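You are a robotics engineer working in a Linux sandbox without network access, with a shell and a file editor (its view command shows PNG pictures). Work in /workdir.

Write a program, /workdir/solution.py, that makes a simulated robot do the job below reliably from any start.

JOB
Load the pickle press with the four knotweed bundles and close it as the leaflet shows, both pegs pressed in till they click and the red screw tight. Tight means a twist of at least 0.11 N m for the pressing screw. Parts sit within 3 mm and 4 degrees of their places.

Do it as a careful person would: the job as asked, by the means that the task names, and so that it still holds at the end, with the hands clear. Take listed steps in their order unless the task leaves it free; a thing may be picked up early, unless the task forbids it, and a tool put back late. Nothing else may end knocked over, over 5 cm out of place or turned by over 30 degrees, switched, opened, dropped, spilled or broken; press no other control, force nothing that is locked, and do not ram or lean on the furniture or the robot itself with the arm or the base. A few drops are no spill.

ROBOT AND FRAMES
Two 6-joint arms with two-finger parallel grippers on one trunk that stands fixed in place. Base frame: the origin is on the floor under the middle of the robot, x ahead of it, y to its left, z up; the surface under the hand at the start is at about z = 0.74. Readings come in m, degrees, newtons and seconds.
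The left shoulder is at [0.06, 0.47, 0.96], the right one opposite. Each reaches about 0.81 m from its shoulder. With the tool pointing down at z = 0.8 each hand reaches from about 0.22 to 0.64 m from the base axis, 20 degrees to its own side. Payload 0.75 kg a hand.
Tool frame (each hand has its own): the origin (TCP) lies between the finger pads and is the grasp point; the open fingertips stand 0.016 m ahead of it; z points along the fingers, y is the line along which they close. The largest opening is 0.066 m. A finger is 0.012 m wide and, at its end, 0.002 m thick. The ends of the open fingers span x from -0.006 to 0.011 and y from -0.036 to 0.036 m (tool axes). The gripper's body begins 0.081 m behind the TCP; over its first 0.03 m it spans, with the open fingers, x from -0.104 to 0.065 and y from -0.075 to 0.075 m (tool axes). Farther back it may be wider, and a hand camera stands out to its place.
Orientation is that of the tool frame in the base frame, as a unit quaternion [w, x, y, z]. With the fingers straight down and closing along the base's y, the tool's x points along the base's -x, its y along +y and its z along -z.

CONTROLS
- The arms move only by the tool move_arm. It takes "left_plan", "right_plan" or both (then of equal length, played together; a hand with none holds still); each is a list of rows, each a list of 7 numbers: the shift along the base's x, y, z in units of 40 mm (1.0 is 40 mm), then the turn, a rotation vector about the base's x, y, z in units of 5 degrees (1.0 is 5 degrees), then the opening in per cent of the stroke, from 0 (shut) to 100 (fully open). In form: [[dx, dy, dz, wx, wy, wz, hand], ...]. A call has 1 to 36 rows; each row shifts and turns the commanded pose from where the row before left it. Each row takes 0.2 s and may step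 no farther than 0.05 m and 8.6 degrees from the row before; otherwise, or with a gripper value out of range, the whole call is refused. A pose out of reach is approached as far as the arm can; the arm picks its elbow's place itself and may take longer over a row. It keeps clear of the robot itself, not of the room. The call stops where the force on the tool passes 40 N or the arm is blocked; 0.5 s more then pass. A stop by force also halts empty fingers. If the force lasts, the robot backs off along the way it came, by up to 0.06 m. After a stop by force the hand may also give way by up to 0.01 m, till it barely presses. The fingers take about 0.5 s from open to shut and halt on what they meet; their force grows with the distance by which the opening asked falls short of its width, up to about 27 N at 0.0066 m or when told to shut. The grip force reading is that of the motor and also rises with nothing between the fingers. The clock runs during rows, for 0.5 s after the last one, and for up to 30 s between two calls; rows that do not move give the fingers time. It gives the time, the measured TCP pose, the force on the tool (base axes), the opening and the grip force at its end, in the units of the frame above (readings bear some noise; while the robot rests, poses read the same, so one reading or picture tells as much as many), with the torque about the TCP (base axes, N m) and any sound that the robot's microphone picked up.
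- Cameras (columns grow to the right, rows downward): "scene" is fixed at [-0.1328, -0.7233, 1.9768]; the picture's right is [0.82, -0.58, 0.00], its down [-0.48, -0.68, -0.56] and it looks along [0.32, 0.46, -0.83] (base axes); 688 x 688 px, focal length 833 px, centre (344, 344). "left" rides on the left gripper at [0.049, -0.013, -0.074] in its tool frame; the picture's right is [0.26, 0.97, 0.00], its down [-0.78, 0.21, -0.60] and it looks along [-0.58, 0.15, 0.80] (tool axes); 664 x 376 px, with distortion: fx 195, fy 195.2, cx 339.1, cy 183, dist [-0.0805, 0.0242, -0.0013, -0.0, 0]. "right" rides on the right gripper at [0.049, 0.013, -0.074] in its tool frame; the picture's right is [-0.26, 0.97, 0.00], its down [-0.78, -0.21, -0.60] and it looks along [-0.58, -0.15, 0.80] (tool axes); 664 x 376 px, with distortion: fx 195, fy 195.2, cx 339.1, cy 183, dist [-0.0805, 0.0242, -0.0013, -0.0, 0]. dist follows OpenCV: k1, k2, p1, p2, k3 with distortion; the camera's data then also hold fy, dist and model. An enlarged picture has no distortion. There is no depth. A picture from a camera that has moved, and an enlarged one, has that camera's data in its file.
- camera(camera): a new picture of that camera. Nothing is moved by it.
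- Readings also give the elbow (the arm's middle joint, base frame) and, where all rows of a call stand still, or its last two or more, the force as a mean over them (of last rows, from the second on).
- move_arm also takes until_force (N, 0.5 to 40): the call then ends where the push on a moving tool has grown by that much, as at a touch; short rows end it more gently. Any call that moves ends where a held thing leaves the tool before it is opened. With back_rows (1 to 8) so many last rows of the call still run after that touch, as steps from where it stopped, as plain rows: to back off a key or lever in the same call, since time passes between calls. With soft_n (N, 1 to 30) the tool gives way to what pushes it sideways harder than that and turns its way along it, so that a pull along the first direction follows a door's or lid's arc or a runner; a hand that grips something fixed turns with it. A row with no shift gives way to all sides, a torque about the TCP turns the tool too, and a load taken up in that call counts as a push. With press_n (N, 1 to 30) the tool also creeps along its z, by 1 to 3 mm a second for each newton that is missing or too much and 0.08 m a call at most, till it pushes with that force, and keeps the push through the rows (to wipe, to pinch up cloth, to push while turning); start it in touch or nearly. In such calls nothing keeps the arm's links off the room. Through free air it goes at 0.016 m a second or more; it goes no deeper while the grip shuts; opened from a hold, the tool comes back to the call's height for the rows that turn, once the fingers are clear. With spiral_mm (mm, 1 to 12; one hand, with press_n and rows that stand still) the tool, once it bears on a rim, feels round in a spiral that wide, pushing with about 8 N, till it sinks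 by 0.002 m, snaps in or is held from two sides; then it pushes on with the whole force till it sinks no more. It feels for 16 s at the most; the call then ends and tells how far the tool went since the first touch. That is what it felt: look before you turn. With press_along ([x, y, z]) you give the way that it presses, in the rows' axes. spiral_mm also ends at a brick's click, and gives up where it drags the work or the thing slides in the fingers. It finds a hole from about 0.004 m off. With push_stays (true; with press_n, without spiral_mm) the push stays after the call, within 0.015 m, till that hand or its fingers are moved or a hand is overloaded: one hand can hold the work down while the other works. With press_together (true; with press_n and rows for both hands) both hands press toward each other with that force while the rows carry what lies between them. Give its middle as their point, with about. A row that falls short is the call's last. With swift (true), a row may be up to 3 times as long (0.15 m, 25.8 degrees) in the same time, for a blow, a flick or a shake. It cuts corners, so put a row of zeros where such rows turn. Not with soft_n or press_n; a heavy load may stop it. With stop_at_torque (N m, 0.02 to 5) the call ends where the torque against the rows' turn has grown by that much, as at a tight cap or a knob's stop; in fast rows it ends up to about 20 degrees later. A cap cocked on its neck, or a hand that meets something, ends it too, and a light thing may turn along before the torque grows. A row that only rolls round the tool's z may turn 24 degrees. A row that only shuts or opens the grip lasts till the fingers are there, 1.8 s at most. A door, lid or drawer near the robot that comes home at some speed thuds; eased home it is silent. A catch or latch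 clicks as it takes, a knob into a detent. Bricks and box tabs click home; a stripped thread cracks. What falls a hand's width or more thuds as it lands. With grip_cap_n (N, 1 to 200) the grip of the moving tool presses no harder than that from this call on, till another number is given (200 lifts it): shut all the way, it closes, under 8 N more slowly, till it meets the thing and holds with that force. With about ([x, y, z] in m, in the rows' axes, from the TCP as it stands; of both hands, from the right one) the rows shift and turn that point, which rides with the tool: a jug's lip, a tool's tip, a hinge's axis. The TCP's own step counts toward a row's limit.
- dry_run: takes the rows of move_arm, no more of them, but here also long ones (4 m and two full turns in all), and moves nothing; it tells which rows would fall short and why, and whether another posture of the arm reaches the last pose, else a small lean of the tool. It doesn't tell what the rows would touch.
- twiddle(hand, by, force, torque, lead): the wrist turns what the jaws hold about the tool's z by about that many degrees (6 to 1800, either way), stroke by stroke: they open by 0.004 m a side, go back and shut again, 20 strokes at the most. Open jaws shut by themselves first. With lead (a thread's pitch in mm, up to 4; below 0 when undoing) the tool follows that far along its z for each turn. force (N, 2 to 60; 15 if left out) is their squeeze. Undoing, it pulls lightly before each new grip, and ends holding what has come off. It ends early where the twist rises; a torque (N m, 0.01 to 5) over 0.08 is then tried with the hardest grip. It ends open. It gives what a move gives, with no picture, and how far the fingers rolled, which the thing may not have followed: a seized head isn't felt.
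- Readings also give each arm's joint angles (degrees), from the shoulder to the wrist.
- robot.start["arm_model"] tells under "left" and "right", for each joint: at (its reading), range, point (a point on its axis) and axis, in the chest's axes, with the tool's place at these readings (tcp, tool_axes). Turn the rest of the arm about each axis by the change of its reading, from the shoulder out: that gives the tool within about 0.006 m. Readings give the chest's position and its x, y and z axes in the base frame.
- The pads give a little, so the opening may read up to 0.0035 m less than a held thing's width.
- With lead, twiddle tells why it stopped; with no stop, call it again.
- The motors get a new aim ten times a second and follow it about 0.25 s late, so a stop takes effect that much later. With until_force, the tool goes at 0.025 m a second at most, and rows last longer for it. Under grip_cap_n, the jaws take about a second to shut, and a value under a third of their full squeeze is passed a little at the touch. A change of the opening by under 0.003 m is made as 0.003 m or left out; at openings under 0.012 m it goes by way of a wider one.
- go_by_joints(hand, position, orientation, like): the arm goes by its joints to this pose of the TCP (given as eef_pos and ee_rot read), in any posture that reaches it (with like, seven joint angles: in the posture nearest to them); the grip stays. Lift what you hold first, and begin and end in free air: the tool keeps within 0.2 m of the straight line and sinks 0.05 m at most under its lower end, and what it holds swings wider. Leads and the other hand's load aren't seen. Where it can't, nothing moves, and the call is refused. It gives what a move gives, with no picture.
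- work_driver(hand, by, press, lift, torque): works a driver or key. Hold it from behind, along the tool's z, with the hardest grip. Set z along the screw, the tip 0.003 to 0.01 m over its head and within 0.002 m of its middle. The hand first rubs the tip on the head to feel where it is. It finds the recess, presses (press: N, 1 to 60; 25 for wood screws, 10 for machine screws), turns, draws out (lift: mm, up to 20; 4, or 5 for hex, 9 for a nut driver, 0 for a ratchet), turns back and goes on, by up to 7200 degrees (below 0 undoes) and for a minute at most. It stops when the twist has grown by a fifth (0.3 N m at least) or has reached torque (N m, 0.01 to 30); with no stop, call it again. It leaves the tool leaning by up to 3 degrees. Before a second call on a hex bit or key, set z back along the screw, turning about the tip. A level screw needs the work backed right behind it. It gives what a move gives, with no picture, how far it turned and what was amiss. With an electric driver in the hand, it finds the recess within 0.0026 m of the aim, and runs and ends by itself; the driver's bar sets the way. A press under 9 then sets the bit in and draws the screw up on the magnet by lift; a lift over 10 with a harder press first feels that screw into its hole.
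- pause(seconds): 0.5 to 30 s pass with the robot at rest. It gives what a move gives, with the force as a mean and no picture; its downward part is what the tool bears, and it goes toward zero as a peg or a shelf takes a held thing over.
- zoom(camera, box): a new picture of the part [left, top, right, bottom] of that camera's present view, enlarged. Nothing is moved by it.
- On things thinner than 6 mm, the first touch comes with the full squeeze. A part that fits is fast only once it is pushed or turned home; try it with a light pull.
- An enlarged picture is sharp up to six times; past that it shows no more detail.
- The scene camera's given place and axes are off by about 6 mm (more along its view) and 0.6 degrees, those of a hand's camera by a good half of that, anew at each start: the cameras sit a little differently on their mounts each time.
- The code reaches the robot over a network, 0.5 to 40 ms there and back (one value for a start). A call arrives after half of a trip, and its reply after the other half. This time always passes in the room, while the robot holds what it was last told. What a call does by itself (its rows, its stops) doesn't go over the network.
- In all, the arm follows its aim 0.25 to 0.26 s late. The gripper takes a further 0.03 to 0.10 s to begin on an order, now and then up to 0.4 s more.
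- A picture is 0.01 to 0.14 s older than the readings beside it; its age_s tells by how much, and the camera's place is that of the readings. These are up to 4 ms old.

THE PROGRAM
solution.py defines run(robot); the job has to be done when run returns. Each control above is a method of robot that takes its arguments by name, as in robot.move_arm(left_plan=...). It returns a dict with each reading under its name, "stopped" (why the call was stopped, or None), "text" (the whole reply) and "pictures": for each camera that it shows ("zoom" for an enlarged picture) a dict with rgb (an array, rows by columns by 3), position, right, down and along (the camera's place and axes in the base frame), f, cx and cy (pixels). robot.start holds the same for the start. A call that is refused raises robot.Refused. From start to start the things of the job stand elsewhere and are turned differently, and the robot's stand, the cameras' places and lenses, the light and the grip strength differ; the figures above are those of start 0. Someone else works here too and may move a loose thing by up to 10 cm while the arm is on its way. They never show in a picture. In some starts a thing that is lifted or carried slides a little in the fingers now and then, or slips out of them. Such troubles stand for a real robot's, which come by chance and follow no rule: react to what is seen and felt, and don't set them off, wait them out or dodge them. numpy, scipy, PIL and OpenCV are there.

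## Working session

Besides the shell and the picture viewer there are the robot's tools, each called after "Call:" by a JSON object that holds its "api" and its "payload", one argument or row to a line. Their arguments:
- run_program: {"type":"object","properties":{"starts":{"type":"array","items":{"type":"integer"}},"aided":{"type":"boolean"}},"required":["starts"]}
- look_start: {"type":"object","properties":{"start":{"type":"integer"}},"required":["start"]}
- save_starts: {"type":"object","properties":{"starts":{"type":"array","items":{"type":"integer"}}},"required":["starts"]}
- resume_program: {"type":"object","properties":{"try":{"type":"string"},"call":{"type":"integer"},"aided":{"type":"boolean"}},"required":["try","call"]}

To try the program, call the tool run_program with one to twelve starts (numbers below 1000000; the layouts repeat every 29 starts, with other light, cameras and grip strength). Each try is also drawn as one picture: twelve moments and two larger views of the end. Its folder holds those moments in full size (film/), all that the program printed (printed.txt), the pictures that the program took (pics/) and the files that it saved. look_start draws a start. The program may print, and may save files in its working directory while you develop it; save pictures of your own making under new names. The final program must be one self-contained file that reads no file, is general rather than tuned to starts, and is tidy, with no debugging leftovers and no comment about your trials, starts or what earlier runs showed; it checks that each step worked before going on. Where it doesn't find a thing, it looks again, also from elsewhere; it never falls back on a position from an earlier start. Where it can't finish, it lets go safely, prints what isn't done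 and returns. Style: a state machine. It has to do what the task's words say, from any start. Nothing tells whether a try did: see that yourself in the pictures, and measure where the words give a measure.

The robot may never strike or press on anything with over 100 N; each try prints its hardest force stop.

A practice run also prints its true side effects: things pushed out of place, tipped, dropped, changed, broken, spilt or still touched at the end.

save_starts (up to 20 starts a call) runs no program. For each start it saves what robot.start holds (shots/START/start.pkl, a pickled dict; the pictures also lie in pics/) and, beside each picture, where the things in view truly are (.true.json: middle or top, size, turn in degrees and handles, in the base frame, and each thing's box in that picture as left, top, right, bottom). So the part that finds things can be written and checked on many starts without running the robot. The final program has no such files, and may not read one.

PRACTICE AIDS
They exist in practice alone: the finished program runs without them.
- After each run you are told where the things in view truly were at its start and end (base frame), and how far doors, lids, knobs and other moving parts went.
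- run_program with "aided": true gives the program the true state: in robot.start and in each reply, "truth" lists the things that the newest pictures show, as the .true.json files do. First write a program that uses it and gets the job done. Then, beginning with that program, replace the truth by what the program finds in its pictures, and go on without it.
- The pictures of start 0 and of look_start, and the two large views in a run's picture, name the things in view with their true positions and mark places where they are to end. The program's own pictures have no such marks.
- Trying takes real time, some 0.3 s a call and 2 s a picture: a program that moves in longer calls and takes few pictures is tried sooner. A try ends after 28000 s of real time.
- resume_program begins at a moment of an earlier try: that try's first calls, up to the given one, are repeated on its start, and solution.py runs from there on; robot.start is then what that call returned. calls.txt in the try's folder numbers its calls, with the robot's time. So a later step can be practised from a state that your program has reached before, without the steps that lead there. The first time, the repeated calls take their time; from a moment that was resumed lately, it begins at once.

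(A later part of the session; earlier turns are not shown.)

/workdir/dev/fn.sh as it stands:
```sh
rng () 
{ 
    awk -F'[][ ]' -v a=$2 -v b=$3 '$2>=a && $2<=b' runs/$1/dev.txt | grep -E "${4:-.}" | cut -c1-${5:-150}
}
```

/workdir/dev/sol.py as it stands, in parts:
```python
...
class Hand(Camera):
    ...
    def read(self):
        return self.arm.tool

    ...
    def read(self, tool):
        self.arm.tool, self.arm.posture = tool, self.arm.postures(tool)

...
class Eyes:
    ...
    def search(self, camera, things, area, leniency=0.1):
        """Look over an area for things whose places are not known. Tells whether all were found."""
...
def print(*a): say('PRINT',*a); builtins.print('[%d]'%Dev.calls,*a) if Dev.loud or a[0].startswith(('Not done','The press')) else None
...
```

```bash
cd /workdir; cat dev/rel3.py; python3 dev/rel3.py 061 063 | cut -c1-150 | head -100
```

```text
import re,glob,sys,numpy as np
rows=[]
num=r'\[\s*(-?[\d.]+)\s+(-?[\d.]+)\s+(-?[\d.]+)\s*\]'
for pre in sys.argv[1:]:
  for d in sorted(glob.glob(f'/workdir/runs/{pre}_start*')):
    took=sight=laid=None; g0=(0,0)
    L=open(d+'/dev.txt').read().split('\n')
    for i,l in enumerate(L):
        if 'TOOK bundle' in l: took=l.split('TOOK bundle ')[1].replace('yaw lean roll ','').split(); laid=None
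        m=re.search('SIGHT bundle '+num+'.*TRUE '+num,l)
        if m: sight=np.array(m.groups(),float)
        m=re.search('LAID '+num+' grasp '+num,l)
        if m and took: laid=np.array(m.groups(),float)
        m=re.search('REVIEW (\w+) bundle '+num+r' yaw (\S+).*TRUE '+num,l)
        mg=re.search(r'ALL G\((\S+) (\S+)',L[i+1]) if i+1<len(L) else None
        if m and laid is not None:
            v=np.array(m.groups()[1:],float); s=np.sign(v[0]); seat=60.5 if abs(v[0])>42 else 23
            g=tuple(map(float,mg.groups())) if mg else g0
            rows.append((seat,abs(int(took[3])),d[-11:].replace('_start','/').strip('s/'),took[0][0],int(took[2]),int(took[3]),'aim %.1f z%.0f'%(s*laid[0]-seat,laid[2]),'held est %.1f %.1f true %.1f %.1f'%(s*sight[0]-seat,sight[1],s*sight[3]-seat,sight[4]),'-> est %.1f %.1f true %.1f %.1f'%(s*v[0]-seat,v[1],s*v[4]-seat,v[5]),'grid %.1f %.1f'%(s*(g[0]-g0[0]),g[1]-g0[1]),'gy %.0f'%laid[4],m.group(1)[0]))
            laid=None
        if 'REVIEW' in l and mg: g0=tuple(map(float,mg.groups()))
for r in sorted(rows): print(r[0],*r[2:])
23 061/11 l 0 0 aim 0.0 z43 held est -0.2 -0.5 true 0.0 0.0 -> est 0.3 -0.7 true 0.0 0.0 grid -0.0 0.0 gy -3 T
23 061/11 l 0 0 aim 0.0 z43 held est -0.2 0.0 true -1.0 1.0 -> est -0.5 -0.4 true 0.0 1.0 grid 0.0 0.0 gy -3 T
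23 061/14 l 0 0 aim 0.0 z43 held est 0.0 -0.3 true -1.0 -0.4 -> est -0.6 -0.2 true -1.0 -0.4 grid 0.0 0.0 gy -3 T
23 061/14 l 0 0 aim 0.0 z43 held est 0.2 -0.0 true 0.8 -0.8 -> est 0.4 0.5 true 0.8 -0.8 grid -0.0 0.0 gy -3 T
23 061/15 l 0 0 aim 0.0 z40 held est -0.6 0.4 true -1.0 1.6 -> est -1.0 0.4 true -1.0 1.6 grid 0.0 0.0 gy -3 T
23 061/15 l 8 0 aim 0.0 z43 held est 0.0 1.1 true 0.0 1.4 -> est 1.5 0.9 true 1.0 1.4 grid -0.0 0.0 gy 5 T
23 061/18 l 0 0 aim 0.0 z40 held est 0.1 -0.3 true 0.0 0.6 -> est 0.0 -0.3 true 0.0 0.6 grid 0.0 0.0 gy 2 T
23 061/18 l 0 0 aim 0.0 z43 held est -0.2 -0.3 true -0.9 0.5 -> est 0.0 -0.2 true -0.9 0.5 grid -0.0 0.0 gy -2 T
23 061/3 l -8 0 aim 0.0 z43 held est 0.4 0.1 true 0.1 -0.1 -> est 0.6 0.3 true 0.1 -0.1 grid -0.0 0.0 gy -1 T
23 061/3 l 0 0 aim 0.0 z43 held est -0.1 0.5 true -0.2 1.1 -> est -0.8 -0.3 true -1.2 0.8 grid 0.0 0.0 gy 2 T
23 061/7 l 0 0 aim 0.0 z43 held est -0.6 0.1 true 0.0 1.4 -> est -0.1 0.2 true 0.0 1.4 grid 0.0 0.0 gy -3 T
23 061/7 l 16 0 aim 0.0 z43 held est 0.0 0.2 true -1.0 -0.4 -> est -0.2 -0.5 true -1.0 -0.4 grid -0.0 0.0 gy 5 T
23 061/9 l 0 0 aim 0.0 z40 held est 0.3 -0.3 true 0.0 1.0 -> est 1.0 -0.4 true 1.0 0.0 grid -0.0 0.0 gy -27 T
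23 061/9 l 0 0 aim 0.0 z43 held est -0.4 0.6 true 0.0 1.0 -> est 0.4 0.7 true 0.0 1.0 grid 0.0 0.0 gy 2 T
23 063/62 l 0 0 aim 0.0 z43 held est -0.3 0.1 true -2.0 0.0 -> est -1.4 -0.3 true -2.0 0.0 grid 0.0 0.0 gy 4 T
23 063/62 l 8 0 aim 0.0 z43 held est 0.2 0.2 true 1.0 0.0 -> est 0.1 0.6 true 1.0 0.0 grid -0.0 0.0 gy -4 T
23 063/64 l 0 0 aim 0.0 z43 held est -0.4 0.3 true -0.5 -0.3 -> est 0.3 0.1 true -0.5 -0.3 grid 0.0 0.0 gy -2 T
23 063/64 l 8 0 aim 0.0 z40 held est -0.6 -0.2 true 0.4 -0.0 -> est -0.2 -0.2 true 0.4 -0.0 grid -0.0 0.0 gy 4 T
23 063/68 l 0 0 aim 0.0 z43 held est 0.0 0.2 true 1.1 0.7 -> est 1.2 0.1 true 2.1 0.7 grid -0.0 0.0 gy -3 T
23 063/68 l 0 0 aim 0.0 z43 held est 0.4 0.1 true -1.0 0.2 -> est -0.4 -0.3 true -1.0 0.2 grid 0.0 0.0 gy -4 T
23 063/69 l 0 0 aim 0.0 z40 held est 0.2 -0.6 true 0.1 0.1 -> est -0.1 -0.6 true 0.4 -0.8 grid 0.0 0.0 gy -2 T
23 063/69 l 0 0 aim 0.0 z43 held est -0.4 -0.5 true -0.9 0.2 -> est 0.2 -0.6 true 0.1 -0.1 grid -0.0 0.0 gy 2 T
23 063/70 l 0 0 aim 0.0 z43 held est 0.0 -0.5 true 0.1 -0.3 -> est -0.2 -0.4 true 0.1 -0.3 grid 0.0 0.0 gy -2 T
23 063/70 l 0 0 aim 0.0 z43 held est 0.0 0.4 true 0.7 -1.0 -> est 0.5 -0.0 true 0.7 -1.0 grid -0.0 0.0 gy -2 T
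23 063/74 l 0 0 aim 0.0 z43 held est -0.5 -0.7 true 0.1 0.1 -> est -1.0 -0.4 true -0.9 -0.2 grid 0.0 0.0 gy -3 T
23 063/74 l 0 0 aim 0.0 z43 held est 0.5 -0.1 true 0.1 -0.1 -> est 0.6 -0.3 true 0.1 -0.1 grid -0.0 0.0 gy 2 T
23 063/75 l 0 0 aim 0.0 z40 held est -0.2 -0.3 true 0.0 0.6 -> est 0.6 0.3 true 1.0 0.6 grid -0.0 0.0 gy 29 T
23 063/75 l 0 0 aim 0.0 z40 held est 0.7 -0.1 true 2.1 1.1 -> est 1.6 1.1 true 2.1 1.1 grid -1.0 0.1 gy 28 T
23 063/75 l 0 0 aim 0.0 z40 held est 0.7 -0.4 true 1.0 0.2 -> est 1.5 0.1 true 2.0 0.1 grid -0.0 0.0 gy 28 T
23 063/75 l 0 0 aim 0.0 z43 held est 0.1 -0.6 true -0.9 -1.2 -> est 0.4 -1.0 true 0.1 -1.2 grid 0.0 0.0 gy 3 T
23 063/75 l 8 0 aim 0.0 z43 held est -0.2 0.4 true 0.0 0.2 -> est 2.7 -0.7 true 3.0 -0.9 grid -0.0 0.0 gy 5 F
23 063/78 l 0 0 aim 0.0 z40 held est 0.0 0.5 true 0.0 0.4 -> est 0.0 0.9 true 0.0 0.4 grid -0.0 0.0 gy -1 T
23 063/78 l 0 0 aim 0.0 z40 held est 0.1 0.5 true 0.0 1.6 -> est -0.3 0.7 true 0.0 1.6 grid 0.0 0.0 gy -3 T
23 063/79 l 0 0 aim 0.0 z40 held est 0.6 0.4 true 0.0 0.4 -> est 0.0 0.6 true 0.0 1.4 grid 0.0 0.0 gy 2 T
23 063/79 l 8 0 aim 0.0 z43 held est 0.2 0.3 true 1.0 0.6 -> est 0.9 0.2 true 1.0 0.6 grid -0.0 0.0 gy 4 T
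23 063/80 l 0 0 aim 0.0 z40 held est 0.5 0.1 true 1.0 -0.4 -> est 0.8 0.4 true 1.0 -0.4 grid -0.0 0.0 gy -27 T
23 063/80 l 0 0 aim 0.0 z43 held est 0.1 0.6 true 0.0 0.4 -> est -0.9 0.4 true -1.0 0.4 grid 0.0 0.0 gy 3 T
60.5 061/11 l 0 23 aim -3.0 z33 held est -3.4 0.2 true -4.5 0.0 -> est -1.2 -1.2 true -1.5 -1.0 grid 0.0 0.0 gy -3 T
60.5 061/11 l 0 23 aim -3.8 z33 held est -4.3 -0.0 true -4.5 0.0 -> est -0.4 -0.3 true -0.5 0.0 grid -0.0 0.0 gy 3 T
60.5 061/14 l 0 -23 aim -1.3 z33 held est -1.6 0.8 true -3.9 1.0 -> est -1.0 1.2 true -1.2 1.7 grid -0.5 -0.9 gy -3 T
60.5 061/14 l 0 23 aim -3.8 z33 held est -3.6 0.3 true -3.0 -0.5 -> est 0.5 0.5 true 1.4 -0.1 grid -0.0 0.0 gy -3 T
60.5 061/15 l 0 -23 aim -3.8 z33 held est -4.3 -0.3 true -4.5 -0.0 -> est -2.6 -0.2 true -2.5 0.0 grid -0.0 0.0 gy -3 F
60.5 061/15 l 8 23 aim -3.2 z33 held est -2.7 0.5 true -2.5 1.0 -> est -0.2 0.9 true 0.5 1.9 grid 0.0 0.0 gy -4 T
60.5 061/15 r 8 -23 aim -0.5 z33 held est -0.6 -0.5 true -1.5 1.0 -> est 0.0 -0.2 true -0.5 0.0 grid -0.0 0.0 gy -7 T
60.5 061/18 l 0 -23 aim -0.5 z33 held est 0.2 -0.0 true -0.4 -1.2 -> est 1.1 -0.7 true 1.6 -1.3 grid 1.0 -0.1 gy -3 T
60.5 061/18 l 0 -23 aim -2.8 z33 held est -2.7 -0.7 true -2.3 -2.0 -> est 0.2 -0.1 true 0.7 -1.8 grid 0.0 0.0 gy 2 T
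60.5 061/18 l 0 -23 aim -3.8 z33 held est -4.4 -0.3 true -4.4 0.1 -> est -3.7 -0.0 true -3.4 0.0 grid 0.1 1.0 gy -2 F
60.5 061/3 l 0 -23 aim -3.2 z33 held est -3.6 0.0 true -3.9 0.5 -> est 0.2 0.4 true 0.2 0.8 grid 0.0 0.0 gy -3 T
60.5 061/3 l 0 -23 aim -3.6 z33 held est -4.4 -0.8 true -3.6 0.4 -> est -1.1 -0.6 true -0.7 -0.5 grid -0.0 0.0 gy -2 T
60.5 061/7 l 0 -23 aim -0.5 z33 held est -0.1 1.3 true -2.5 -0.0 -> est -0.1 0.3 true -0.5 -0.0 grid -0.0 0.0 gy -3 T
60.5 061/7 l 0 -23 aim -0.5 z33 held est -0.2 0.0 true -0.5 -0.1 -> est 2.8 0.3 true 2.6 0.8 grid -0.0 1.0 gy -3 F
60.5 061/7 l 0 -23 aim -0.5 z33 held est -0.5 0.5 true -1.5 -0.1 -> est 1.9 -0.4 true 2.5 -0.2 grid -0.0 0.0 gy -4 F
60.5 061/7 l 0 -23 aim -2.7 z33 held est -3.2 0.8 true -3.5 2.0 -> est -0.6 1.6 true -0.5 2.1 grid 0.0 1.1 gy 4 T
60.5 061/7 l 0 23 aim -3.5 z33 held est -4.2 -0.3 true -3.5 -2.0 -> est -5.8 -0.9 true -5.5 -1.9 grid 1.0 -1.1 gy 3 F
60.5 061/9 l 0 -23 aim -3.8 z33 held est -3.3 0.6 true -2.5 1.0 -> est -0.1 1.1 true 0.5 1.0 grid 0.0 0.0 gy -2 T
60.5 061/9 l 0 23 aim -3.2 z33 held est -3.5 0.5 true -5.5 1.0 -> est -0.1 0.4 true 0.5 1.0 grid -0.0 0.0 gy -4 T
60.5 063/62 l 0 -23 aim -3.7 z33 held est -4.1 0.1 true -3.5 0.0 -> est -1.2 0.9 true 0.5 0.0 grid -0.0 0.0 gy 2 F
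60.5 063/62 l 0 -23 aim -3.8 z33 held est -4.7 -1.1 true -5.5 -2.0 -> est -1.6 -0.7 true -1.5 -1.0 grid 0.0 -1.0 gy -3 T
60.5 063/64 l 0 -23 aim -3.8 z33 held est -4.1 0.3 true -4.8 1.0 -> est -0.1 0.4 true 0.6 1.2 grid -0.0 0.0 gy -3 T
60.5 063/64 l 0 -23 aim -3.8 z33 held est -4.3 0.7 true -4.2 0.3 -> est 0.2 0.4 true -0.1 0.7 grid -0.3 0.9 gy -3 T
60.5 063/68 l 0 -23 aim -1.0 z33 held est -1.4 0.1 true -2.4 0.0 -> est 0.0 0.0 true -0.4 0.1 grid 0.0 0.0 gy 2 T
60.5 063/68 l 0 -23 aim -3.5 z33 held est -3.7 -0.1 true -3.4 0.0 -> est -1.3 -0.8 true -0.4 -0.1 grid -0.0 0.0 gy -2 T
60.5 063/68 l 0 -23 aim -3.8 z33 held est -3.1 -0.6 true -3.4 -1.0 -> est 1.9 -0.8 true 1.7 -1.7 grid -1.0 -0.1 gy 2 F
60.5 063/69 l 0 -23 aim -0.7 z33 held est -0.2 -0.1 true -1.4 -0.8 -> est 0.9 0.0 true -0.1 -1.4 grid -1.2 0.6 gy 4 T
60.5 063/69 l 0 -23 aim -2.8 z33 held est -2.5 -0.2 true -1.7 -0.2 -> est 1.0 0.1 true 1.5 -0.2 grid -0.0 0.0 gy 2 T
60.5 063/69 l 0 -23 aim -3.8 z33 held est -3.2 -0.6 true -4.2 -1.7 -> est -5.2 0.3 true -5.5 -1.1 grid 0.0 0.0 gy 2 F
60.5 063/70 l 0 -23 aim -2.7 z33 held est -2.7 -0.3 true -2.3 -1.1 -> est 0.3 -0.7 true 0.9 -1.0 grid -0.0 0.0 gy -2 T
60.5 063/70 l 0 -23 aim -3.8 z33 held est -3.9 -0.4 true -3.9 -0.5 -> est 0.6 0.3 true 0.2 -0.3 grid 0.0 0.0 gy -2 T
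60.5 063/74 l 0 -23 aim -2.7 z33 held est -2.2 0.3 true -2.6 0.1 -> est -0.9 -1.0 true -0.7 -0.5 grid -0.0 0.0 gy 3 T
60.5 063/74 l 0 -23 aim -3.8 z33 held est -3.2 -0.1 true -2.3 -1.1 -> est 0.7 -1.1 true 1.2 -2.0 grid -0.3 1.0 gy 3 T
60.5 063/75 l 0 23 aim -0.5 z33 held est -0.1 0.2 true 0.5 -0.1 -> est 2.4 0.2 true 2.5 -0.2 grid -0.0 0.0 gy 4 F
60.5 063/75 l 0 23 aim -0.5 z33 held est -0.2 2.1 true -0.5 2.0 -> est 2.7 1.9 true 2.5 1.9 grid -0.0 -1.0 gy 5 F
60.5 063/75 l 0 23 aim -0.5 z33 held est -1.3 1.5 true -1.5 1.0 -> est 1.1 0.8 true 1.5 0.9 grid -0.0 1.0 gy 3 T
60.5 063/75 l 0 23 aim -0.5 z33 held est 0.2 -0.4 true -0.5 -1.1 -> est 2.4 -1.7 true 2.5 -2.2 grid 0.1 1.0 gy 3 F
60.5 063/75 l 0 23 aim -0.5 z33 held est 0.6 0.4 true 0.5 -0.1 -> est 3.2 0.0 true 3.5 -0.2 grid -0.0 0.0 gy 3 F
60.5 063/75 l 0 23 aim -1.0 z33 held est -0.8 -0.6 true -0.5 -1.1 -> est 1.3 -1.2 true 1.5 -1.2 grid -0.0 0.0 gy 3 F
60.5 063/75 l 0 23 aim -1.8 z33 held est -1.7 0.3 true -3.5 1.0 -> est -0.6 0.4 true -0.5 1.1 grid 0.0 0.0 gy -4 T
60.5 063/78 l 0 -23 aim -3.4 z33 held est -2.8 -0.6 true -2.5 0.0 -> est -0.5 -1.0 true 0.5 0.1 grid -0.0 0.0 gy -2 T
60.5 063/78 l 0 -23 aim -3.5 z33 held est -3.3 -0.7 true -3.5 0.0 -> est 0.8 -0.7 true 1.5 -0.1 grid 0.0 0.0 gy 3 T
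60.5 063/79 l 0 -23 aim -3.3 z33 held est -3.0 -0.6 true -2.5 -1.0 -> est 0.2 -0.6 true 0.5 -1.1 grid -0.0 0.0 gy 2 T
60.5 063/79 l 8 23 aim -0.5 z33 held est -0.8 -0.1 true -1.5 1.0 -> est 0.2 0.5 true 0.5 1.1 grid 1.0 0.0 gy -5 T
60.5 063/79 l 8 23 aim -3.8 z33 held est -4.6 -0.5 true -6.5 -0.1 -> est 3.9 -1.8 true 3.5 -0.9 grid 0.0 0.0 gy -4 F
60.5 063/80 l 0 -23 aim -3.8 z33 held est -3.5 -0.8 true -4.5 -2.0 -> est 0.3 -1.2 true 0.6 -2.9 grid 0.0 0.0 gy -3 T
60.5 063/80 l 8 -23 aim -3.8 z33 held est -3.4 -0.5 true -3.5 0.0 -> est 0.6 -0.3 true 1.5 -0.1 grid -0.0 0.0 gy -3 T/workdir/dev/rel3.py:14: SyntaxWarning: invalid escape sequence '\w'
  m=re.search('REVIEW (\w+) bundle '+num+r' yaw (\S+).*TRUE '+num,l)
```

```bash
cd /workdir; . dev/fn.sh; rng 063_start64 0 420 'screw' 150 | grep -v "measure scene" | awk '/examine/{print}' | awk '{ if ($5+0>-0.3) print}' | head -30; rng 063_start64 0 420 'FOUND.*screw|measure.*screw.*err \[ *-?[0-9]\.[0-9]? +-?[0-9]\.[0-9]? ' 170 | head -30
```

```text
[67 71] examine screw -0.21 [ 0.32 -0.38  0.76]
[112 142] examine screw -0.15 [ 0.33 -0.39  0.76]
[131 166] examine screw -0.20 [ 0.32 -0.38  0.76]
[171 239] examine screw -0.19 [ 0.33 -0.39  0.76]
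[218 323] examine screw -0.18 [ 0.32 -0.39  0.76]
[231 341] examine screw -0.21 [ 0.33 -0.39  0.76]
[290 431] examine screw -0.18 [ 0.33 -0.39  0.76]
[309 454] examine screw -0.20 [ 0.32 -0.38  0.76]
[349 518] examine screw -0.22 [ 0.33 -0.39  0.76]
[368 540] examine screw -0.18 [ 0.32 -0.38  0.76]
[67 71]  measure right screw span 13/20 match 0.59 mk 0.00 shown 1.01 surp 2.3 [-0.3  0.5 -1.2 14.5 -0.8 -4. ] err [-1.4 -4.2 -8.6] yaw 5.2
[112 142]  measure right screw span 13/20 match 0.65 mk 0.00 shown 0.99 surp 0.8 [-0.6  0.7  3.7 -4.3  1.9  2.5] err [ 5.7 -6.9 -3.7] yaw 1.0
[131 166]  measure right screw span 13/20 match 0.60 mk 0.00 shown 0.99 surp 2.6 [ 0.5  0.9 -3.3 16.6 -1.1 -3.2] err [ -0.7  -3.8 -10.7] yaw 5.8
[171 239]  measure right screw span 13/20 match 0.61 mk 0.00 shown 1.01 surp 1.4 [ 0.7 -1.  -6.2 -2.6  8.3  2.3] err [  7.   -8.6 -13.5] yaw 1.2
[218 323]  measure right screw span 13/20 match 0.62 mk 0.00 shown 1.00 surp 2.6 [ 0.4  2.1 -1.1 16.6 -3.4  2.6] err [-0.7 -4.6 -8.7] yaw 6.1
[231 341]  measure right screw span 13/20 match 0.59 mk 0.00 shown 1.01 surp 1.3 [ 0.2  0.3  2.7 -8.3  2.9  1.1] err [ 6.5 -7.4 -4.6] yaw -0.5
[250 364]  measure right screw span 13/20 match 0.50 mk 0.00 shown 1.00 surp 2.2 [  2.4   2.5 -10.9  14.    2.9   2.2] err [  1.3  -4.3 -18.5] yaw 5.5
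[290 431]  measure right screw span 13/20 match 0.62 mk 0.00 shown 1.00 surp 1.2 [-0.5  0.9  3.1 -6.5  4.6  2.1] err [ 5.8 -6.7 -4.2] yaw 0.6
[309 454]  measure right screw span 13/20 match 0.60 mk 0.00 shown 0.99 surp 2.6 [-0.2  0.3 -0.6 17.2 -3.2  2.4] err [-1.3 -4.4 -8. ] yaw 5.8
[349 518]  measure right screw span 13/20 match 0.58 mk 0.00 shown 0.99 surp 1.1 [-0.3  0.8  2.7 -7.   1.4  1.7] err [ 6.  -6.8 -4.6] yaw 0.0
[368 540]  measure right screw span 13/20 match 0.62 mk 0.00 shown 0.99 surp 2.5 [-0.   0.2 -0.9 16.5 -2.6  2.3] err [-1.1 -4.6 -8.3] yaw 5.7
[368 540] FOUND right screw [ 0.32 -0.39  0.76] err [ -0.8 -12.3  -8.1] yaw 5.6
```

```bash
cd /workdir; . dev/fn.sh; rng 063_start75 75 240 'SIGHT|PRINT|lowered|line|inhand|TOOK' 140 | head -90
```

```text
[75 112] inhand left True [ 0.3  0.1  0.  -0.1  0.8  0.9]
[75 112] TOOK grid left yaw lean roll 90 9 0 cost 0.6
[82 131] inhand left True [-0.   0.  -0.   0.   0.2 -0.3]
[84 131] inhand right True [-0.   0.1  0.   0.1 -0.2 -0.2]
[85 131] SIGHT grid [-0.   2.6 85.2] yaw -1.6 tilt 2.0 TRUE [-0.1  2.  85. ] yaw -1 tilt 2
[89 139] inhand left True [-0.   0.1  0.   0.1  0.1 -0.5]
[91 139] inhand right True [ 0.1  0.1 -0.   0.1  0.1 -0.5]
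[92 139] SIGHT grid [ 1.1 -0.5 76.3] yaw 0.3 tilt 0.3 TRUE [ 2.  -0.9 76. ] yaw 1 tilt 0
[97 149] inhand left True [-0.   0.1  0.   0.1  0.1 -0.6]
[99 149] inhand right True [ 0.1  0.1 -0.   0.1  0.1 -0.7]
[100 149] SIGHT grid [-0.2  0.5 76. ] yaw 0.1 tilt 0.2 TRUE [ 0.  0. 76.] yaw 1 tilt 0
[101 153] line left [393.3  92.2 833. ] lag [ 0.9  0.3 -0.1] F [-3.2  3.6  1.1] w 11.2
[102 154] line left [393.9  91.3 830.5] lag [ 0.3  1.2 -3.6] F [-0.2 -0.3  4.9] w 11.2
[103 156] line left [394.6  90.6 823.2] lag [-0.4  1.9 -4.3] F [-0.5 -0.1  4.9] w 11.9
[103 156] lowered 49.3
[104 156] inhand left False [ 0.1  0.1  0.   0.1  0.2 -0.6]
[105 158] line left [394.2  90.3 811.4] lag [-0.   2.2 -5.5] F [-0.3  2.9  8.1] w 13.9
[106 160] line left [394.1  88.2 799.6] lag [ 0.1  4.3 -7.7] F [-1.3  1.1 10.4] w 16.7
[106 160] lowered 25.7
[107 161] line left [393.4  88.3 816.1] lag [ 0.7 -0.1 -1.5] F [ 2.1 -1.4 -0.9] w 13.3
[107 161] PRINT Trying to put the grid into the tub: the grid caught on the tub
[108 163] line left [392.4  88.4 852.3] lag [ 1.  -0.1  3.8] F [ 1.5  0.  -4.6] w 11.2
[110 165] inhand left True [-0.2  0.5 -1.5 -1.8 -0.4 -1. ]
[116 174] inhand left True [ 0.   0.  -0.   0.2  0.2  0. ]
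[118 174] inhand right True [0.  0.  0.  0.3 0.2 0. ]
[119 174] SIGHT grid [ 2.   0.3 84.7] yaw -0.1 tilt 0.6 TRUE [ 2.   0.1 84. ] yaw 0 tilt 1
[122 180] inhand left True [ 0.1  0.  -0.   0.4  0.2  0. ]
[124 180] inhand right True [ 0.1  0.  -0.   0.5  0.2  0. ]
[125 180] SIGHT grid [ 0.4  0.1 75.9] yaw 0.1 tilt 0.4 TRUE [ 0.  0. 76.] yaw 0 tilt 0
[126 182] line left [396.4  92.8 831.9] lag [-1.4 -0.  -0.5] F [-3.5  4.6  0.9] w 11.2
[127 184] line left [397.2  92.3 828.8] lag [-2.2  0.5 -3.4] F [ 0.2 -0.1  6.7] w 11.2
[128 185] line left [396.1  92.1 820.5] lag [-1.1  0.7 -3.1] F [-0.9  1.1  6.4] w 11.2
[128 185] lowered 48.1
[129 185] inhand left True [ 3.8 -0.2  0.   0.6 13.7  0.6]
[129 185] PRINT Trying to put the grid into the tub: the grid is askew
[130 188] line left [389.5  93.9 855.9] lag [-0.1 -1.   4. ] F [ 0.7 -1.2 -3.2] w 11.2
[133 193] inhand left True [ 3.4 -0.1 -0.2  0.7 13.3  0.2]
[140 212] inhand left True [-0.1 -0.1  0.   0.2 -0.2 -0.3]
[143 212] inhand right True [-0.1 -0.1  0.   0.2 -0.2 -0.3]
[144 212] SIGHT grid [ 1.6  0.4 86.5] yaw 0.4 tilt 0.8 TRUE [ 1.  1. 87.] yaw 1 tilt 1
[148 220] inhand left True [-0.1 -0.1 -0.   0.3 -0.2 -0.4]
[150 220] inhand right True [-0.1 -0.1 -0.1  0.3 -0.3 -0.4]
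[151 220] SIGHT grid [ 0.3 -0.3 77.3] yaw 0.3 tilt 0.1 TRUE [ 0.  0. 77.] yaw 1 tilt 0
[152 223] line left [400.2  93.8 832. ] lag [ 0.8  0.3 -0.3] F [-3.8  4.3  0.1] w 11.2
[153 225] line left [401.   92.4 828.6] lag [-0.   1.7 -2.9] F [-0.2 -0.2  4.7] w 11.2
[154 226] line left [400.7  92.6 820.9] lag [ 0.3  1.5 -3.2] F [-1.5  1.   5.1] w 11.9
[154 226] lowered 48.2
[155 226] inhand left False [-0.1 -0.1 -0.   0.3 -0.3 -0.4]
[156 228] line left [401.2  91.7 810.1] lag [-0.2  2.4 -5.4] F [-2.8  1.4  8.9] w 13.9
[157 230] line left [400.7  90.  798.9] lag [ 0.3  4.1 -8.2] F [-3.3  3.8 12.6] w 16.7
[157 230] lowered 26.2
[158 232] line left [400.8  90.8 812.4] lag [-0.1 -0.8  1.5] F [-0.2  0.8 -1.9] w 13.6
[158 232] PRINT Trying to put the grid into the tub: the grid caught on the tub
[159 234] line left [400.1  90.9 849.3] lag [ 0.7 -0.1  3.1] F [-0.1 -0.8 -3.3] w 11.2
[163 244] inhand left True [ 0.1 -0.5 -0.5  2.2  0.3 -0.2]
[166 249] inhand left True [ 0.1 -0.5 -0.5  2.2  0.4 -0.2]
[167 250] line left [537.5 134.  772. ] lag [0.9 0.1 0.8] F [-7.8  5.4  1.8] w 11.2
[168 252] line left [537.8 133.6 769. ] lag [ 0.6  0.5 -0.2] F [-4.8  4.7  0.7] w 11.2
[169 253] line left [538.8 132.6 767.8] lag [-0.4  1.5 -3. ] F [-3.9  3.5  1.7] w 11.2
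[170 255] line left [539.4 131.9 766.7] lag [-1.   2.2 -4.9] F [-1.7  2.   3.4] w 11.2
[170 255] lowered 1.9
[171 256] line left [540.6 126.8 770.6] lag [-1.2  5.1 -5.6] F [-2.3  2.5 -1.2] w 11.2
[173 260] line left [537.2 123.9 814.9] lag [-0.9  2.8  0.5] F [ 1.   0.2 -3.6] w 32.3
[184 276] line left [537.8 123.3 767.9] lag [ 0.1  0.  -0.4] F [-4.7  4.3  1. ] w 32.3
[187 279] line left [536.4 124.4 786.3] lag [ 2.3 -1.8  6.7] F [ 1.  -0.5 -4.4] w 11.2
[188 279] inhand left True [ 0.3 -0.   0.3  0.4  0.4  0.5]
[188 279] TOOK grid left yaw lean roll 90 -18 0 cost 1.7
[194 292] inhand left True [ 0.  -0.  -0.1 -0.1 -0.1 -0.1]
[196 292] inhand right True [-0.  -0.  -0.1 -0.2 -0.4 -0.1]
[197 292] SIGHT grid [ 3.6 -0.3 85.9] yaw 1.1 tilt 1.1 TRUE [ 4.   0.1 86. ] yaw 1 tilt 1
[199 296] inhand left True [ 0.  -0.  -0.2 -0.1 -0.4 -0.2]
[201 296] inhand right True [ 0.  -0.  -0.3 -0.3 -0.4 -0.2]
[202 296] SIGHT grid [-0.6  0.6 77.7] yaw 0.2 tilt 0.1 TRUE [-0.  1. 78.] yaw 1 tilt 0
[203 299] line left [398.9  93.9 833.7] lag [ 0.5 -0.1  0.1] F [-0.3  0.4  2.1] w 11.2
[204 300] line left [399.7  92.6 830. ] lag [-0.3  1.2 -2.2] F [ 0.2 -1.8  6.1] w 11.2
[205 302] line left [399.8  92.5 823.5] lag [-0.4  1.3 -3.7] F [-1.3  1.4  7. ] w 12.2
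[205 302] lowered 48.7
[206 302] inhand left False [ 0.1 -0.  -0.4 -0.2 -0.5 -0.2]
[207 304] line left [400.   91.9 811.3] lag [-0.6  1.9 -4.5] F [-2.4  4.2  9. ] w 14.3
[208 306] line left [399.9  89.7 800.7] lag [-0.5  4.1 -7.9] F [-2.4  2.5 11.6] w 16.7
[208 306] lowered 25.9
[209 307] line left [400.6  91.6 814.4] lag [-0.7 -1.9  1.3] F [-1.   2.  -1.7] w 13.6
[209 307] PRINT Trying to put the grid into the tub: the grid caught on the tub
[210 309] line left [400.3  91.9 851. ] lag [ 0.3 -0.3  3.4] F [ 0.4 -0.6 -4.8] w 11.2
[212 311] inhand left True [-0.1 -0.2 -0.9  0.7  0.1 -0.3]
[218 319] inhand left True [ 0.3 -0.1 -0.4  0.2  0.6 -0.1]
[220 319] inhand right True [ 0.3 -0.1 -0.5  0.3  0.5 -0.1]
[221 319] SIGHT grid [-0.3  2.7 86.5] yaw -0.2 tilt 0.6 TRUE [-0.1  3.  86. ] yaw 0 tilt 0
[225 327] inhand left True [ 0.3 -0.1 -0.7  0.2  0.5 -0.1]
[227 327] inhand right True [ 0.3 -0.1 -0.5  0.1  0.4 -0.1]
```

```bash
cd /workdir; . dev/fn.sh; rng 063_start75 96 107 . 170; rng 063_start75 236 297 'SIGHT|PRINT|lowered|line|TOOK' 140 | tail -22; sed -n 20,110p src/e_map.py; ls runs/063_start75/pics | sed -n 1,3p;  ls runs/063_start75 | head
```

```text
[96 149] settle left lag [0.5 0.6 0.5] trim [-0.   0.3 -0.  -0.2 -0.  -0. ]
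[97 149]  measure left grid span 4/1 match 0.88 mk 0.79 shown 0.60 surp 0.5 [-0.1 -0.  -0.1 -0.   0.   0.2] err [  6.7 -12.9  -0.1] yaw -1.8
[97 149] inhand left True [-0.   0.1  0.   0.1  0.1 -0.6]
[98 149]  measure right tub span 4/1 match 0.97 mk 1.00 shown 0.64 surp 0.3 [-0.1 -0.3  0.2  0.  -0.   0. ] err [  8.4 -15.1   0.7] yaw -0.9
[99 149]  measure right grid span 4/1 match 0.85 mk 0.98 shown 0.81 surp 0.8 [ 0.9  0.8 -0.8  0.  -0.   0.1] err [  7.6 -12.    0.2] yaw -1.8
[99 149]   refit grid match 0.85 surp 0.8 [ 0.9  0.8 -0.8  0.  -0.   0.1] err [  7.6 -12.    0.2] yaw -1.8
[99 149] inhand right True [ 0.1  0.1 -0.   0.1  0.1 -0.7]
[100 149]  measure left tub span 4/1 match 0.93 mk 1.00 shown 0.24 surp 1.1 [-0.2 -0.3  0.1 -0.1 -0.2 -0. ] err [  8.3 -15.2   0.6] yaw -1.0
[100 149] SIGHT grid [-0.2  0.5 76. ] yaw 0.1 tilt 0.2 TRUE [ 0.  0. 76.] yaw 1 tilt 0
[101 153] line left [393.3  92.2 833. ] lag [ 0.9  0.3 -0.1] F [-3.2  3.6  1.1] w 11.2
[102 154] line left [393.9  91.3 830.5] lag [ 0.3  1.2 -3.6] F [-0.2 -0.3  4.9] w 11.2
[103 156] line left [394.6  90.6 823.2] lag [-0.4  1.9 -4.3] F [-0.5 -0.1  4.9] w 11.9
[103 156] lowered 49.3
[104 156]  measure left grid span 4/1 match 0.48 mk 0.13 shown 0.56 surp 1.5 [-0.7 -0.  -0.3 -0.1 -0.   0.4] err [  6.2 -12.9  -0.6] yaw -0.2
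[104 156]   UNSEEN left grid
[104 156] inhand left False [ 0.1  0.1  0.   0.1  0.2 -0.6]
[105 158] line left [394.2  90.3 811.4] lag [-0.   2.2 -5.5] F [-0.3  2.9  8.1] w 13.9
[106 160] line left [394.1  88.2 799.6] lag [ 0.1  4.3 -7.7] F [-1.3  1.1 10.4] w 16.7
[106 160] lowered 25.7
[107 161] line left [393.4  88.3 816.1] lag [ 0.7 -0.1 -1.5] F [ 2.1 -1.4 -0.9] w 13.3
[107 161] PRINT Trying to put the grid into the tub: the grid caught on the tub
[248 357] SIGHT grid [-0.3  1.4 84.8] yaw 0.1 tilt 0.4 TRUE [-0.  1. 85.] yaw 0 tilt 0
[255 366] SIGHT grid [ 1.7 -0.5 76.3] yaw 0.2 tilt 0.2 TRUE [ 2.  -0.9 76. ] yaw 0 tilt 0
[261 371] SIGHT grid [ 0.2  0.  76.2] yaw -0.1 tilt 0.2 TRUE [ 0.  0. 76.] yaw 0 tilt 0
[262 374] line left [399.6  92.8 830.6] lag [ 0.2 -0.   1. ] F [-2.1  4.1  1.4] w 11.2
[263 376] line left [400.2  94.1 825.3] lag [-0.4 -1.3  0.3] F [ 0.  -0.8  1.1] w 11.2
[264 377] line left [399.7  93.8 815.9] lag [ 0.1 -1.   1.7] F [ 0.2 -0.6  1.7] w 11.2
[264 377] lowered 43.3
[266 379] line left [399.5  92.6 804. ] lag [0.3 0.3 0.7] F [-1.  -0.9  1.6] w 11.2
[267 380] line left [398.9  92.2 790.5] lag [0.9 0.7 0.2] F [-0.2 -0.9  2.4] w 11.2
[268 382] line left [398.5  93.1 777.9] lag [ 1.3 -0.2  0.8] F [ 0.7 -0.8  1.7] w 11.2
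[268 382] lowered 5.2
[272 382] SIGHT grid [-0.1 -1.6 12.4] yaw 0.5 tilt 1.1 TRUE [ 0. -1. 12.] yaw 0 tilt 1
[277 385] SIGHT grid [-0.2 -0.8  7.2] yaw -0.1 tilt 0.2 TRUE [ 0. -1.  8.] yaw 0 tilt 0
[283 390] SIGHT grid [-0.9 -0.3  7.4] yaw 0.0 tilt 0.1 TRUE [-2.  -0.1  8. ] yaw 0 tilt 0
[288 393] SIGHT grid [-1.1 -1.1  7.4] yaw -0.1 tilt 0.5 TRUE [-2.  -1.1  8. ] yaw 0 tilt 1
[290 398] line left [383.4  97.2 813.6] lag [ 0.2 -1.2  2. ] F [ 2.4 -3.9 -2. ] w 32.0

    @property
    def root(self):
        """The hand or loose thing with which it moves."""
        return self if self.carrier is None else getattr(self.carrier, "root", self.carrier)


class Camera:
    """A camera whose readings are off by `local`: a turn about, and a shift of, the frame that it rides on."""

    known, carrier = True, None

    def __init__(self, robot, name, read):
        self.robot, self.name, self.read = robot, name, read
        self.lens = robot.start["pictures"][name]
        self.size = np.array(self.lens["rgb"].shape[1::-1])
        self.mount = inverse(read) @ camera_pose(self.lens)
        self.local = np.eye(4)

    def true(self, read):
        return pose(self.local[:3, :3] @ read[:3, :3], read[:3, 3] + self.local[:3, 3])

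    def as_read(self, poses):
        out = moved(poses, -self.local[:3, 3])
        out[..., :3, :3] = self.local[:3, :3].T @ out[..., :3, :3]
        return out

    @property
    def pose(self):
        return self.true(self.read)

    def drift(self):
        """Covariance by which its error may have changed since this was last asked."""
        return np.zeros((6, 6))

    def track(self, place):
        """Take in the place that a picture gives for the camera."""

    def box_around(self, points):
        """The part of the plain picture that shows these points, or None."""
        seen = apply(inverse(self.pose @ self.mount), points)
        rays = seen[:, :2] / np.maximum(seen[:, 2:], 0.01)
        square = np.minimum((rays ** 2).sum(1, keepdims=True), 3.0)
        first, second = self.lens.get("dist", (0, 0))[:2]
        pixels = rays * (1 + first * square + second * square ** 2) * self.lens["f"] + (self.lens["cx"], self.lens["cy"])
        low, high = np.clip(pixels.min(0) - 3, 0, self.size), np.clip(pixels.max(0) + 3, 0, self.size)
        if (high - low).min() < 6:
            return None
        half = np.maximum(high - low, self.size / 6) / 2
        middle = np.clip((low + high) / 2, half, self.size - half)
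        return np.r_[middle - half, middle + half]

    def view(self, box=None):
        box = np.r_[0, 0, self.size] if box is None else box
        picture = self.robot.zoom(camera=self.name, box=[int(round(side)) for side in box])["pictures"]["zoom"]
        self.track(camera_pose(picture))
        return View.of(picture, self.pose @ self.mount)

    def wide_view(self):
        """The whole view at twice the plain picture's sharpness, pieced together from its quarters."""
        half = self.size // 2
        quarters = [self.view(np.r_[half * (i, j), half * (i + 1, j + 1)]) for j in (0, 1) for i in (0, 1)]
        whole = self.view()
        focal, centre, size = 2 * whole.focal, 2 * whole.centre + 0.5, 2 * whole.size
        rgb = cv2.resize(whole.rgb, size, interpolation=cv2.INTER_CUBIC)
        for part in quarters:
            scale = focal / part.focal
            placing = np.column_stack([scale * np.eye(2), centre - scale * part.centre])
            cv2.warpAffine(part.rgb, placing, size, rgb, cv2.INTER_LINEAR, cv2.BORDER_TRANSPARENT)
        return View(rgb, focal, centre, whole.camera)

    def mask(self, view, held=False):
        """Hide from a view what the robot itself covers."""


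class Hand(Camera):
    """An arm's gripper with its camera. Its pose is that of the tool."""

    def __init__(self, robot, side):
        self.arm = Arm(robot, side)
        super().__init__(robot, side, self.arm.tool)
        self.load, self.grasp = None, None
        self.last_posture = self.arm.posture
        self.pictured_reply, self.read_mount = None, None

    @property
    def read(self):
        return self.arm.tool

    @read.setter
    def read(self, tool):
000_left.json
000_left.png
000_right.json
calls.txt
ck_BUNDLES_1003.pkl
ck_BUNDLES_297.pkl
ck_BUNDLES_351.pkl
ck_BUNDLES_414.pkl
ck_BUNDLES_422.pkl
ck_BUNDLES_469.pkl
ck_BUNDLES_537.pkl
ck_BUNDLES_557.pkl
ck_BUNDLES_597.pkl
```

```bash
cd /workdir; cat > dev/ent.py <<'E'
import re,glob,sys
for pre in sys.argv[1:]:
  for d in sorted(glob.glob(f'/workdir/runs/{pre}_start*')):
    L=open(d+'/dev.txt').read().split('\n'); out=[]
    for i,l in enumerate(L):
        m=re.search(r'SIGHT (grid|plate) \[.* (7\d\.\d?) *\] yaw',l)
        if m and all(' line ' in L[i+k] for k in (1,2)):
            lags=[]; k=i+1
            while not re.search('SIGHT|PRINT',L[k]):
                g=re.search(r'line .*lag \[ *(\S+) +(\S+) +(\S+?) *\]',L[k])
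                if g: lags.append(float(g.group(3)))
                k+=1
            out.append('%s%s%s'%(m.group(1)[0],lags[:6],'X' if 'PRINT' in L[k] else ''))
    print(d[-11:].replace('_start','/').strip('s/'),' '.join(out).replace(', ',' '))
E
python3 dev/ent.py 058 061 063
```

```text
058/1 g[-0.6 0.3 -0.2 -0.1 -0.6 -0.7] g[-0.1 -0.2 -1.6 -1.9 -0.6 0.3] p[-0.5 -0.4 -0.2 -0.1]
058/13 g[0.2 0.2 0.6 0.7 -0.8 -0.1] p[-1.5 0.0 -1.0 -0.4]
058/16 g[-0.1 -0.3 -0.1 -0.2 -0.3 -0.2] p[0.3 1.0 -0.2 -0.9]
058/19 g[-1.3 0.6 0.6 0.1 -0.4 -0.9] p[-0.2 -0.4 0.4 0.8]
058/24 g[-0.7 1.0 -1.0 0.3 -0.6 -0.8] p[-0.4 -5.3 -11.5 2.9]X p[3.2 1.1 0.9 2.1]
058/5 g[-0.5 -3.5 -6.5 4.0]X g[-0.1 -0.1 -0.3 -1.3 -1.2 -0.5] p[-1.6 -1.5 -0.6 -0.9]
058/8 g[0.3 0.5 0.8 0.3 0.9 1.6] p[0.8 1.3 0.9 1.2]
061/11 g[0.5 0.0 -0.5 0.2 -0.8 -1.1] p[0.1 0.5 0.5 1.1]
061/14 g[-1.2 -0.3 -0.5 -0.7 -0.6 -0.4] p[0.3 -0.9 0.8 0.2]
061/15 g[-0.4 2.4 0.4 -1.9 0.4 1.4] g[-0.9 0.1 -1.4 -0.1 -0.1 1.1] g[-2.1 -1.7 -0.8 -0.7 -0.8 -1.0] p[0.9 -1.2 -1.2 -1.3]
061/18 g[-0.1 0.9 0.2 0.3 0.1 0.0] p[3.4 1.1 -0.7 -0.7]
061/3 g[-0.4 1.5 0.3 -1.2 -0.9 -0.1] p[0.8 -0.3 -1.7 -0.4]
061/7 g[-0.7 -0.9 -0.8 -1.5 -1.9 -1.2] p[2.3 -0.7 -0.8 0.7]
061/9 g[-0.3 0.6 -0.5 -0.3 -0.8 -0.8] p[1.4 0.1 0.4 0.5]
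063/62 g[-0.4 0.0 -0.7 0.2 -0.9 -0.8] p[0.3 1.6 2.7 1.5]
063/64 g[0.1 -0.9 -0.9 -0.9 -0.8 -0.1] p[1.5 0.8 1.2 0.9]
063/68 g[0.6 0.1 0.1 -0.1 1.7 0.6] p[1.1 -0.2 0.0 1.6]
063/69 g[0.0 0.1 0.6 -0.1 -1.1 0.1] p[0.6 -2.8 -5.8 3.7]X p[0.3 -3.7 -6.9 4.3]X p[0.6 0.4 0.9 0.1]
063/70 g[-1.3 -0.4 0.0 -0.6 -0.5 -0.9] p[1.2 -0.5 -0.4 -0.2]
063/74 g[0.1 -0.6 -1.1 -0.6 1.2 0.9] p[-2.1 -1.2 -0.0 -0.2]
063/75 g[-0.1 -3.6 -4.3 -5.5 -7.7 -1.5]X g[-0.5 -3.4 -3.1]X g[-0.3 -2.9 -3.2 -5.4 -8.2 1.5]X g[0.1 -2.2 -3.7 -4.5 -7.9 1.3]X g[-0.8 -3.6 -5.2 -6.2 0.2]X g[1.0 0.3 1.7 0.7 0.2 0.8] p[-1.2 -3.2 -2.3 -0.1]
063/78 g[-0.3 1.0 0.3 0.6 1.3 2.0] p[1.6 0.7 0.3 0.3]
063/79 g[-0.8 0.8 -0.1 -0.0 0.4 -0.4] p[0.8 0.2 -0.7 0.7]
063/80 g[-0.5 -0.3 0.6 0.5 -0.1 -0.8] p[-0.7 -1.0 -0.3 -1.5]
```

```bash
cd /workdir; . dev/fn.sh; rng 063_start64 60 68 'travel' 150; ls runs/063_start64/pics | grep -E '^0*(66|67|68|112)_' ; ls runs/063_start64/pics | wc -l; ls runs/063_start64/pics | sed -n 100,110p; rng 063_start64 955 1000 'screw|PRINT' 170 | head -20
```

```text
[61 71] travel right [ 0.3  -0.42  0.93] q [ 13.  93. 120.  -2.  64.   2.] bias [ 0.  -0.1 -1.8  1.4  0.2 -0. ]
[68 78] travel right [ 0.54 -0.37  0.93] q [13. 50. 62. -2. 78.  1.] bias [ 0.  -0.1 -1.8  1.4  0.2 -0. ]
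066_zoom.json
066_zoom.png
067_zoom.json
067_zoom.png
068_zoom.json
068_zoom.png
112_zoom.json
112_zoom.png
1294
066_zoom.png
067_zoom.json
067_zoom.png
068_zoom.json
068_zoom.png
069_zoom.json
069_zoom.png
072_zoom.json
072_zoom.png
073_zoom.json
073_zoom.png
[965 1401]  measure right screw span 28/6 match 0.40 mk 0.00 shown 1.00 surp 1.1 [ 6.2  0.3  5.5  0.4 -0.  -1. ] err [-2.2 -5.3 -2.6] yaw 1.3
[965 1401]   UNSEEN right screw
[971 1401]  measure right screw span 13/20 match 0.46 mk 0.00 shown 1.00 surp 1.0 [-1.1 -1.3 -1.2 -1.8 -6.  -3.3] err [ 2.5 -4.9 -8.1] yaw 6.7
[971 1401] examine screw 0.11 [ 0.33 -0.38  0.76]
[971 1401] FOUND right screw [ 0.32 -0.38  0.76] err [-3.1 -4.2 -4.2] yaw -0.4
[971 1401] PRINT Trying to put the screw into the lid: the screw is not where it was
[974 1410]  measure right screw span 23/4 match 0.70 mk 0.00 shown 1.00 surp 1.7 [10.4 -0.4  1.9  0.3 -0.2 -0.3] err [ 7.3 -4.5 -2.3] yaw -0.7
[975 1410]  measure right screw span 4/2 match 0.75 mk 0.00 shown 1.00 surp 0.3 [ 0.1 -0.1 -0.4  0.1  0.2 -0. ] err [-2.7 -4.1 -4.5] yaw -1.1
[979 1417]  measure right screw span 8/2 match 0.91 mk 0.00 shown 0.63 surp 1.1 [1.2 1.3 0.2 0.2 0.1 0.3] err [-1.6 -2.7 -3.9] yaw -0.8
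[983 1422]  measure right screw span 5/2 match 0.78 mk 0.00 shown 0.63 surp 1.1 [ 0.5  0.7  0.6  0.1 -0.   0.3] err [-1.9 -3.  -3.5] yaw -0.4
[986 1426]  measure right screw span 4/7 match 0.94 mk 0.00 shown 0.13 surp 1.4 [-0.2  0.  -0.9 -0.3 -1.4 -0.7] err [-2.5 -3.1 -5.3] yaw -1.9
[986 1426] TOOK screw right yaw lean roll 360 0 0 cost 4.5
[988 1430]  measure right screw span 4/6 match 0.85 mk 0.00 shown 0.10 surp 0.4 [-0.2  0.1  0.  -0.1 -0.  -0.1] err [-5.5 -6.5 -5.6] yaw -2.1
[991 1434]  measure right screw span 4/5 match 0.85 mk 0.00 shown 0.11 surp 0.2 [-0.1  0.  -0.  -0.   0.  -0.1] err [-5.6 -6.3 -5.8] yaw -2.2
```

```bash
cd /workdir; python3 dev/mont.py 2 0.9 runs/063_start64/pics/068_zoom.png runs/063_start64/pics/113_zoom.png runs/063_start64/pics/966_zoom.png runs/063_start64/pics/976_zoom.png; grep -n "^SCREW" -A14 src/b_shapes.py; grep -n "class Shape" -A50 src/b_shapes.py
```

```text
148:SCREW = Shape(RED, [bevelled_rod(12.8, (-9, 9), 0.6), rounded((28, 7, 7.9), 3.8) + 0.6 * MM * UP,
149-                    bevelled_rod(7.2, (-39.6, -7), 1.3)],
150-              rest=shift(z=13) @ spin(X, 90), period=360, grain=0.4, fair=0.8)
151-BUNDLE_BOARD = Shape(WOOD, [block(125, 110, (0, 8))], grain=0.8, fair=0.8)
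152-SOCKETS = ((-82, 9.5, 4.8, 23), (-26, 9.5, 4.8, 23), (57, 14, 8.3, 28))
153-PRESS_BOARD = Shape(WOOD, [block(160, 115, (0, 8))], [ring(bore, top, 123, y) for y, _, bore, top in SOCKETS],
154-                    period=360, unseen=[rod(radius, (8, top), 123, y) for y, radius, _, top in SOCKETS],
155-                    grain=0.8, fair=0.8)
156-BOARDS = (BUNDLE_BOARD, PRESS_BOARD)
157-LEAFLET = Shape(WHITE, [block(210, (0, 303), (-2, 0))], rest=spin(X, 61), period=360,
158-                unseen=[block(200, (0, 290), (-170, 0))], grain=1.5, fair=0.8)
159-ROBOT_BODY = Shape(WHITE, [block((-400, 178), 650, (700, 820))]
160-                   + [block((-40, 160), (y - 100, y + 100), (820, 1030)) for y in (-470, 470)])
161-LIMB = Shape(-WHITE, [block((-40, 340), 42, 42)])
162-NEXT_TABLE = Shape(WHITE, [block((-200, 500), (-1200, -645), (0, 280))])
48:class Shape:
49-    """What a kind of thing looks like and what room it takes.
50-
51-    tones: weights of the log colours in which it stands out from its surroundings
52-    glance: the tones by which it is first sought, if not just the first of these
53-    solids: convex pieces whose union gives its outline; holes: dark rings on its upper faces
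54-    marks: further edges on it, each as a point, a way along it and the way it faces; ink: the tone that falls there
55-    rest: its pose when it lies on a surface at height 0; period: yaw after which it looks the same
56-    unseen: pieces that take room but show no outline; grain: the finest detail worth a pixel
57-    lit: the pieces that show instead where only the upper faces catch the light
58-    fair: the share of its outline that lies on edges in a fair picture
59-    ragged: by what share one of its kind may look bigger or smaller than another
60-    """
61-
62-    def __init__(self, tones, solids, holes=(), marks=np.zeros((0, 3, 3)), ink=WHITE, rest=np.eye(4), period=180,
63-                 unseen=(), grain=0.2, lit=None, fair=0.88, glance=None, ragged=0.0):
64-        self.tones, self.solids, self.holes, self.marks, self.ink = np.atleast_2d(tones), solids, holes, marks, ink
65-        self.glance = self.tones[:1] if glance is None else glance
66-        self.guises = [self] if lit is None else [Shape(tones, lit, holes, marks), self]
67-        self.rest, self.period, self.grain, self.fair, self.ragged = rest, period, grain * MM, fair, ragged
68-        self.boxes = np.array([[piece.min(0), piece.max(0)] for piece in [*solids, *unseen]])
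69-        self.opaque = self.boxes[:len(solids)]
70-        self.points = np.vstack(solids)
71-        self.radius = norm(self.points).max()
72-        self.bounds = block(*np.array([self.points.min(0), self.points.max(0)]).T / MM)
73-
74-    @cached_property
75-    def blocks(self):
76-        return [block(*box.T / MM) for box in self.boxes]
77-
78-    @cached_property
79-    def skin(self):
80-        """Points all over the room that it takes."""
81-        return np.vstack([lattice(piece, 15 * MM) for piece in self.blocks])
82-
83-    @cached_property
84-    def brims(self):
85-        """Close-set points along the upper edges of its pieces."""
86-        return np.vstack([np.linspace(piece[a], piece[b], int(norm(piece[a] - piece[b]) / (3 * MM)) + 2)
87-                          for piece in self.blocks for a, b in ((1, 3), (3, 7), (7, 5), (5, 1))])
88-
89-
90-LUG = 96
91-
92-
93-def tub_walls(z):
94-    return [block(84, (50, 54), z), block(84, (-54, -50), z),
95-            block((80, 84), 54, z), block((-84, -80), 54, z)]
96-
97-
98-def lugs(z):[ WARN:0@0.030] global loadsave.cpp:275 findDecoder imread_('runs/063_start64/pics/966_zoom.png'): can't open/read file: check file path/integrity
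Traceback (most recent call last):
  File "/workdir/dev/mont.py", line 18, in <module>
    mont(fs,int(sys.argv[1]),float(sys.argv[2]),labels=[os.path.basename(f)[:-4] for f in fs])
    ~~~~^^^^^^^^^^^^^^^^^^^^^^^^^^^^^^^^^^^^^^^^^^^^^^^^^^^^^^^^^^^^^^^^^^^^^^^^^^^^^^^^^^^^^^
  File "/workdir/dev/mont.py", line 6, in mont
    if scale!=1: im=cv2.resize(im,None,fx=scale,fy=scale,interpolation=cv2.INTER_AREA if scale<1 else cv2.INTER_CUBIC)
                    ~~~~~~~~~~^^^^^^^^^^^^^^^^^^^^^^^^^^^^^^^^^^^^^^^^^^^^^^^^^^^^^^^^^^^^^^^^^^^^^^^^^^^^^^^^^^^^^^^^
cv2.error: OpenCV(4.12.0) /io/opencv/modules/imgproc/src/resize.cpp:4208: error: (-215:Assertion failed) !ssize.empty() in function 'resize'
```

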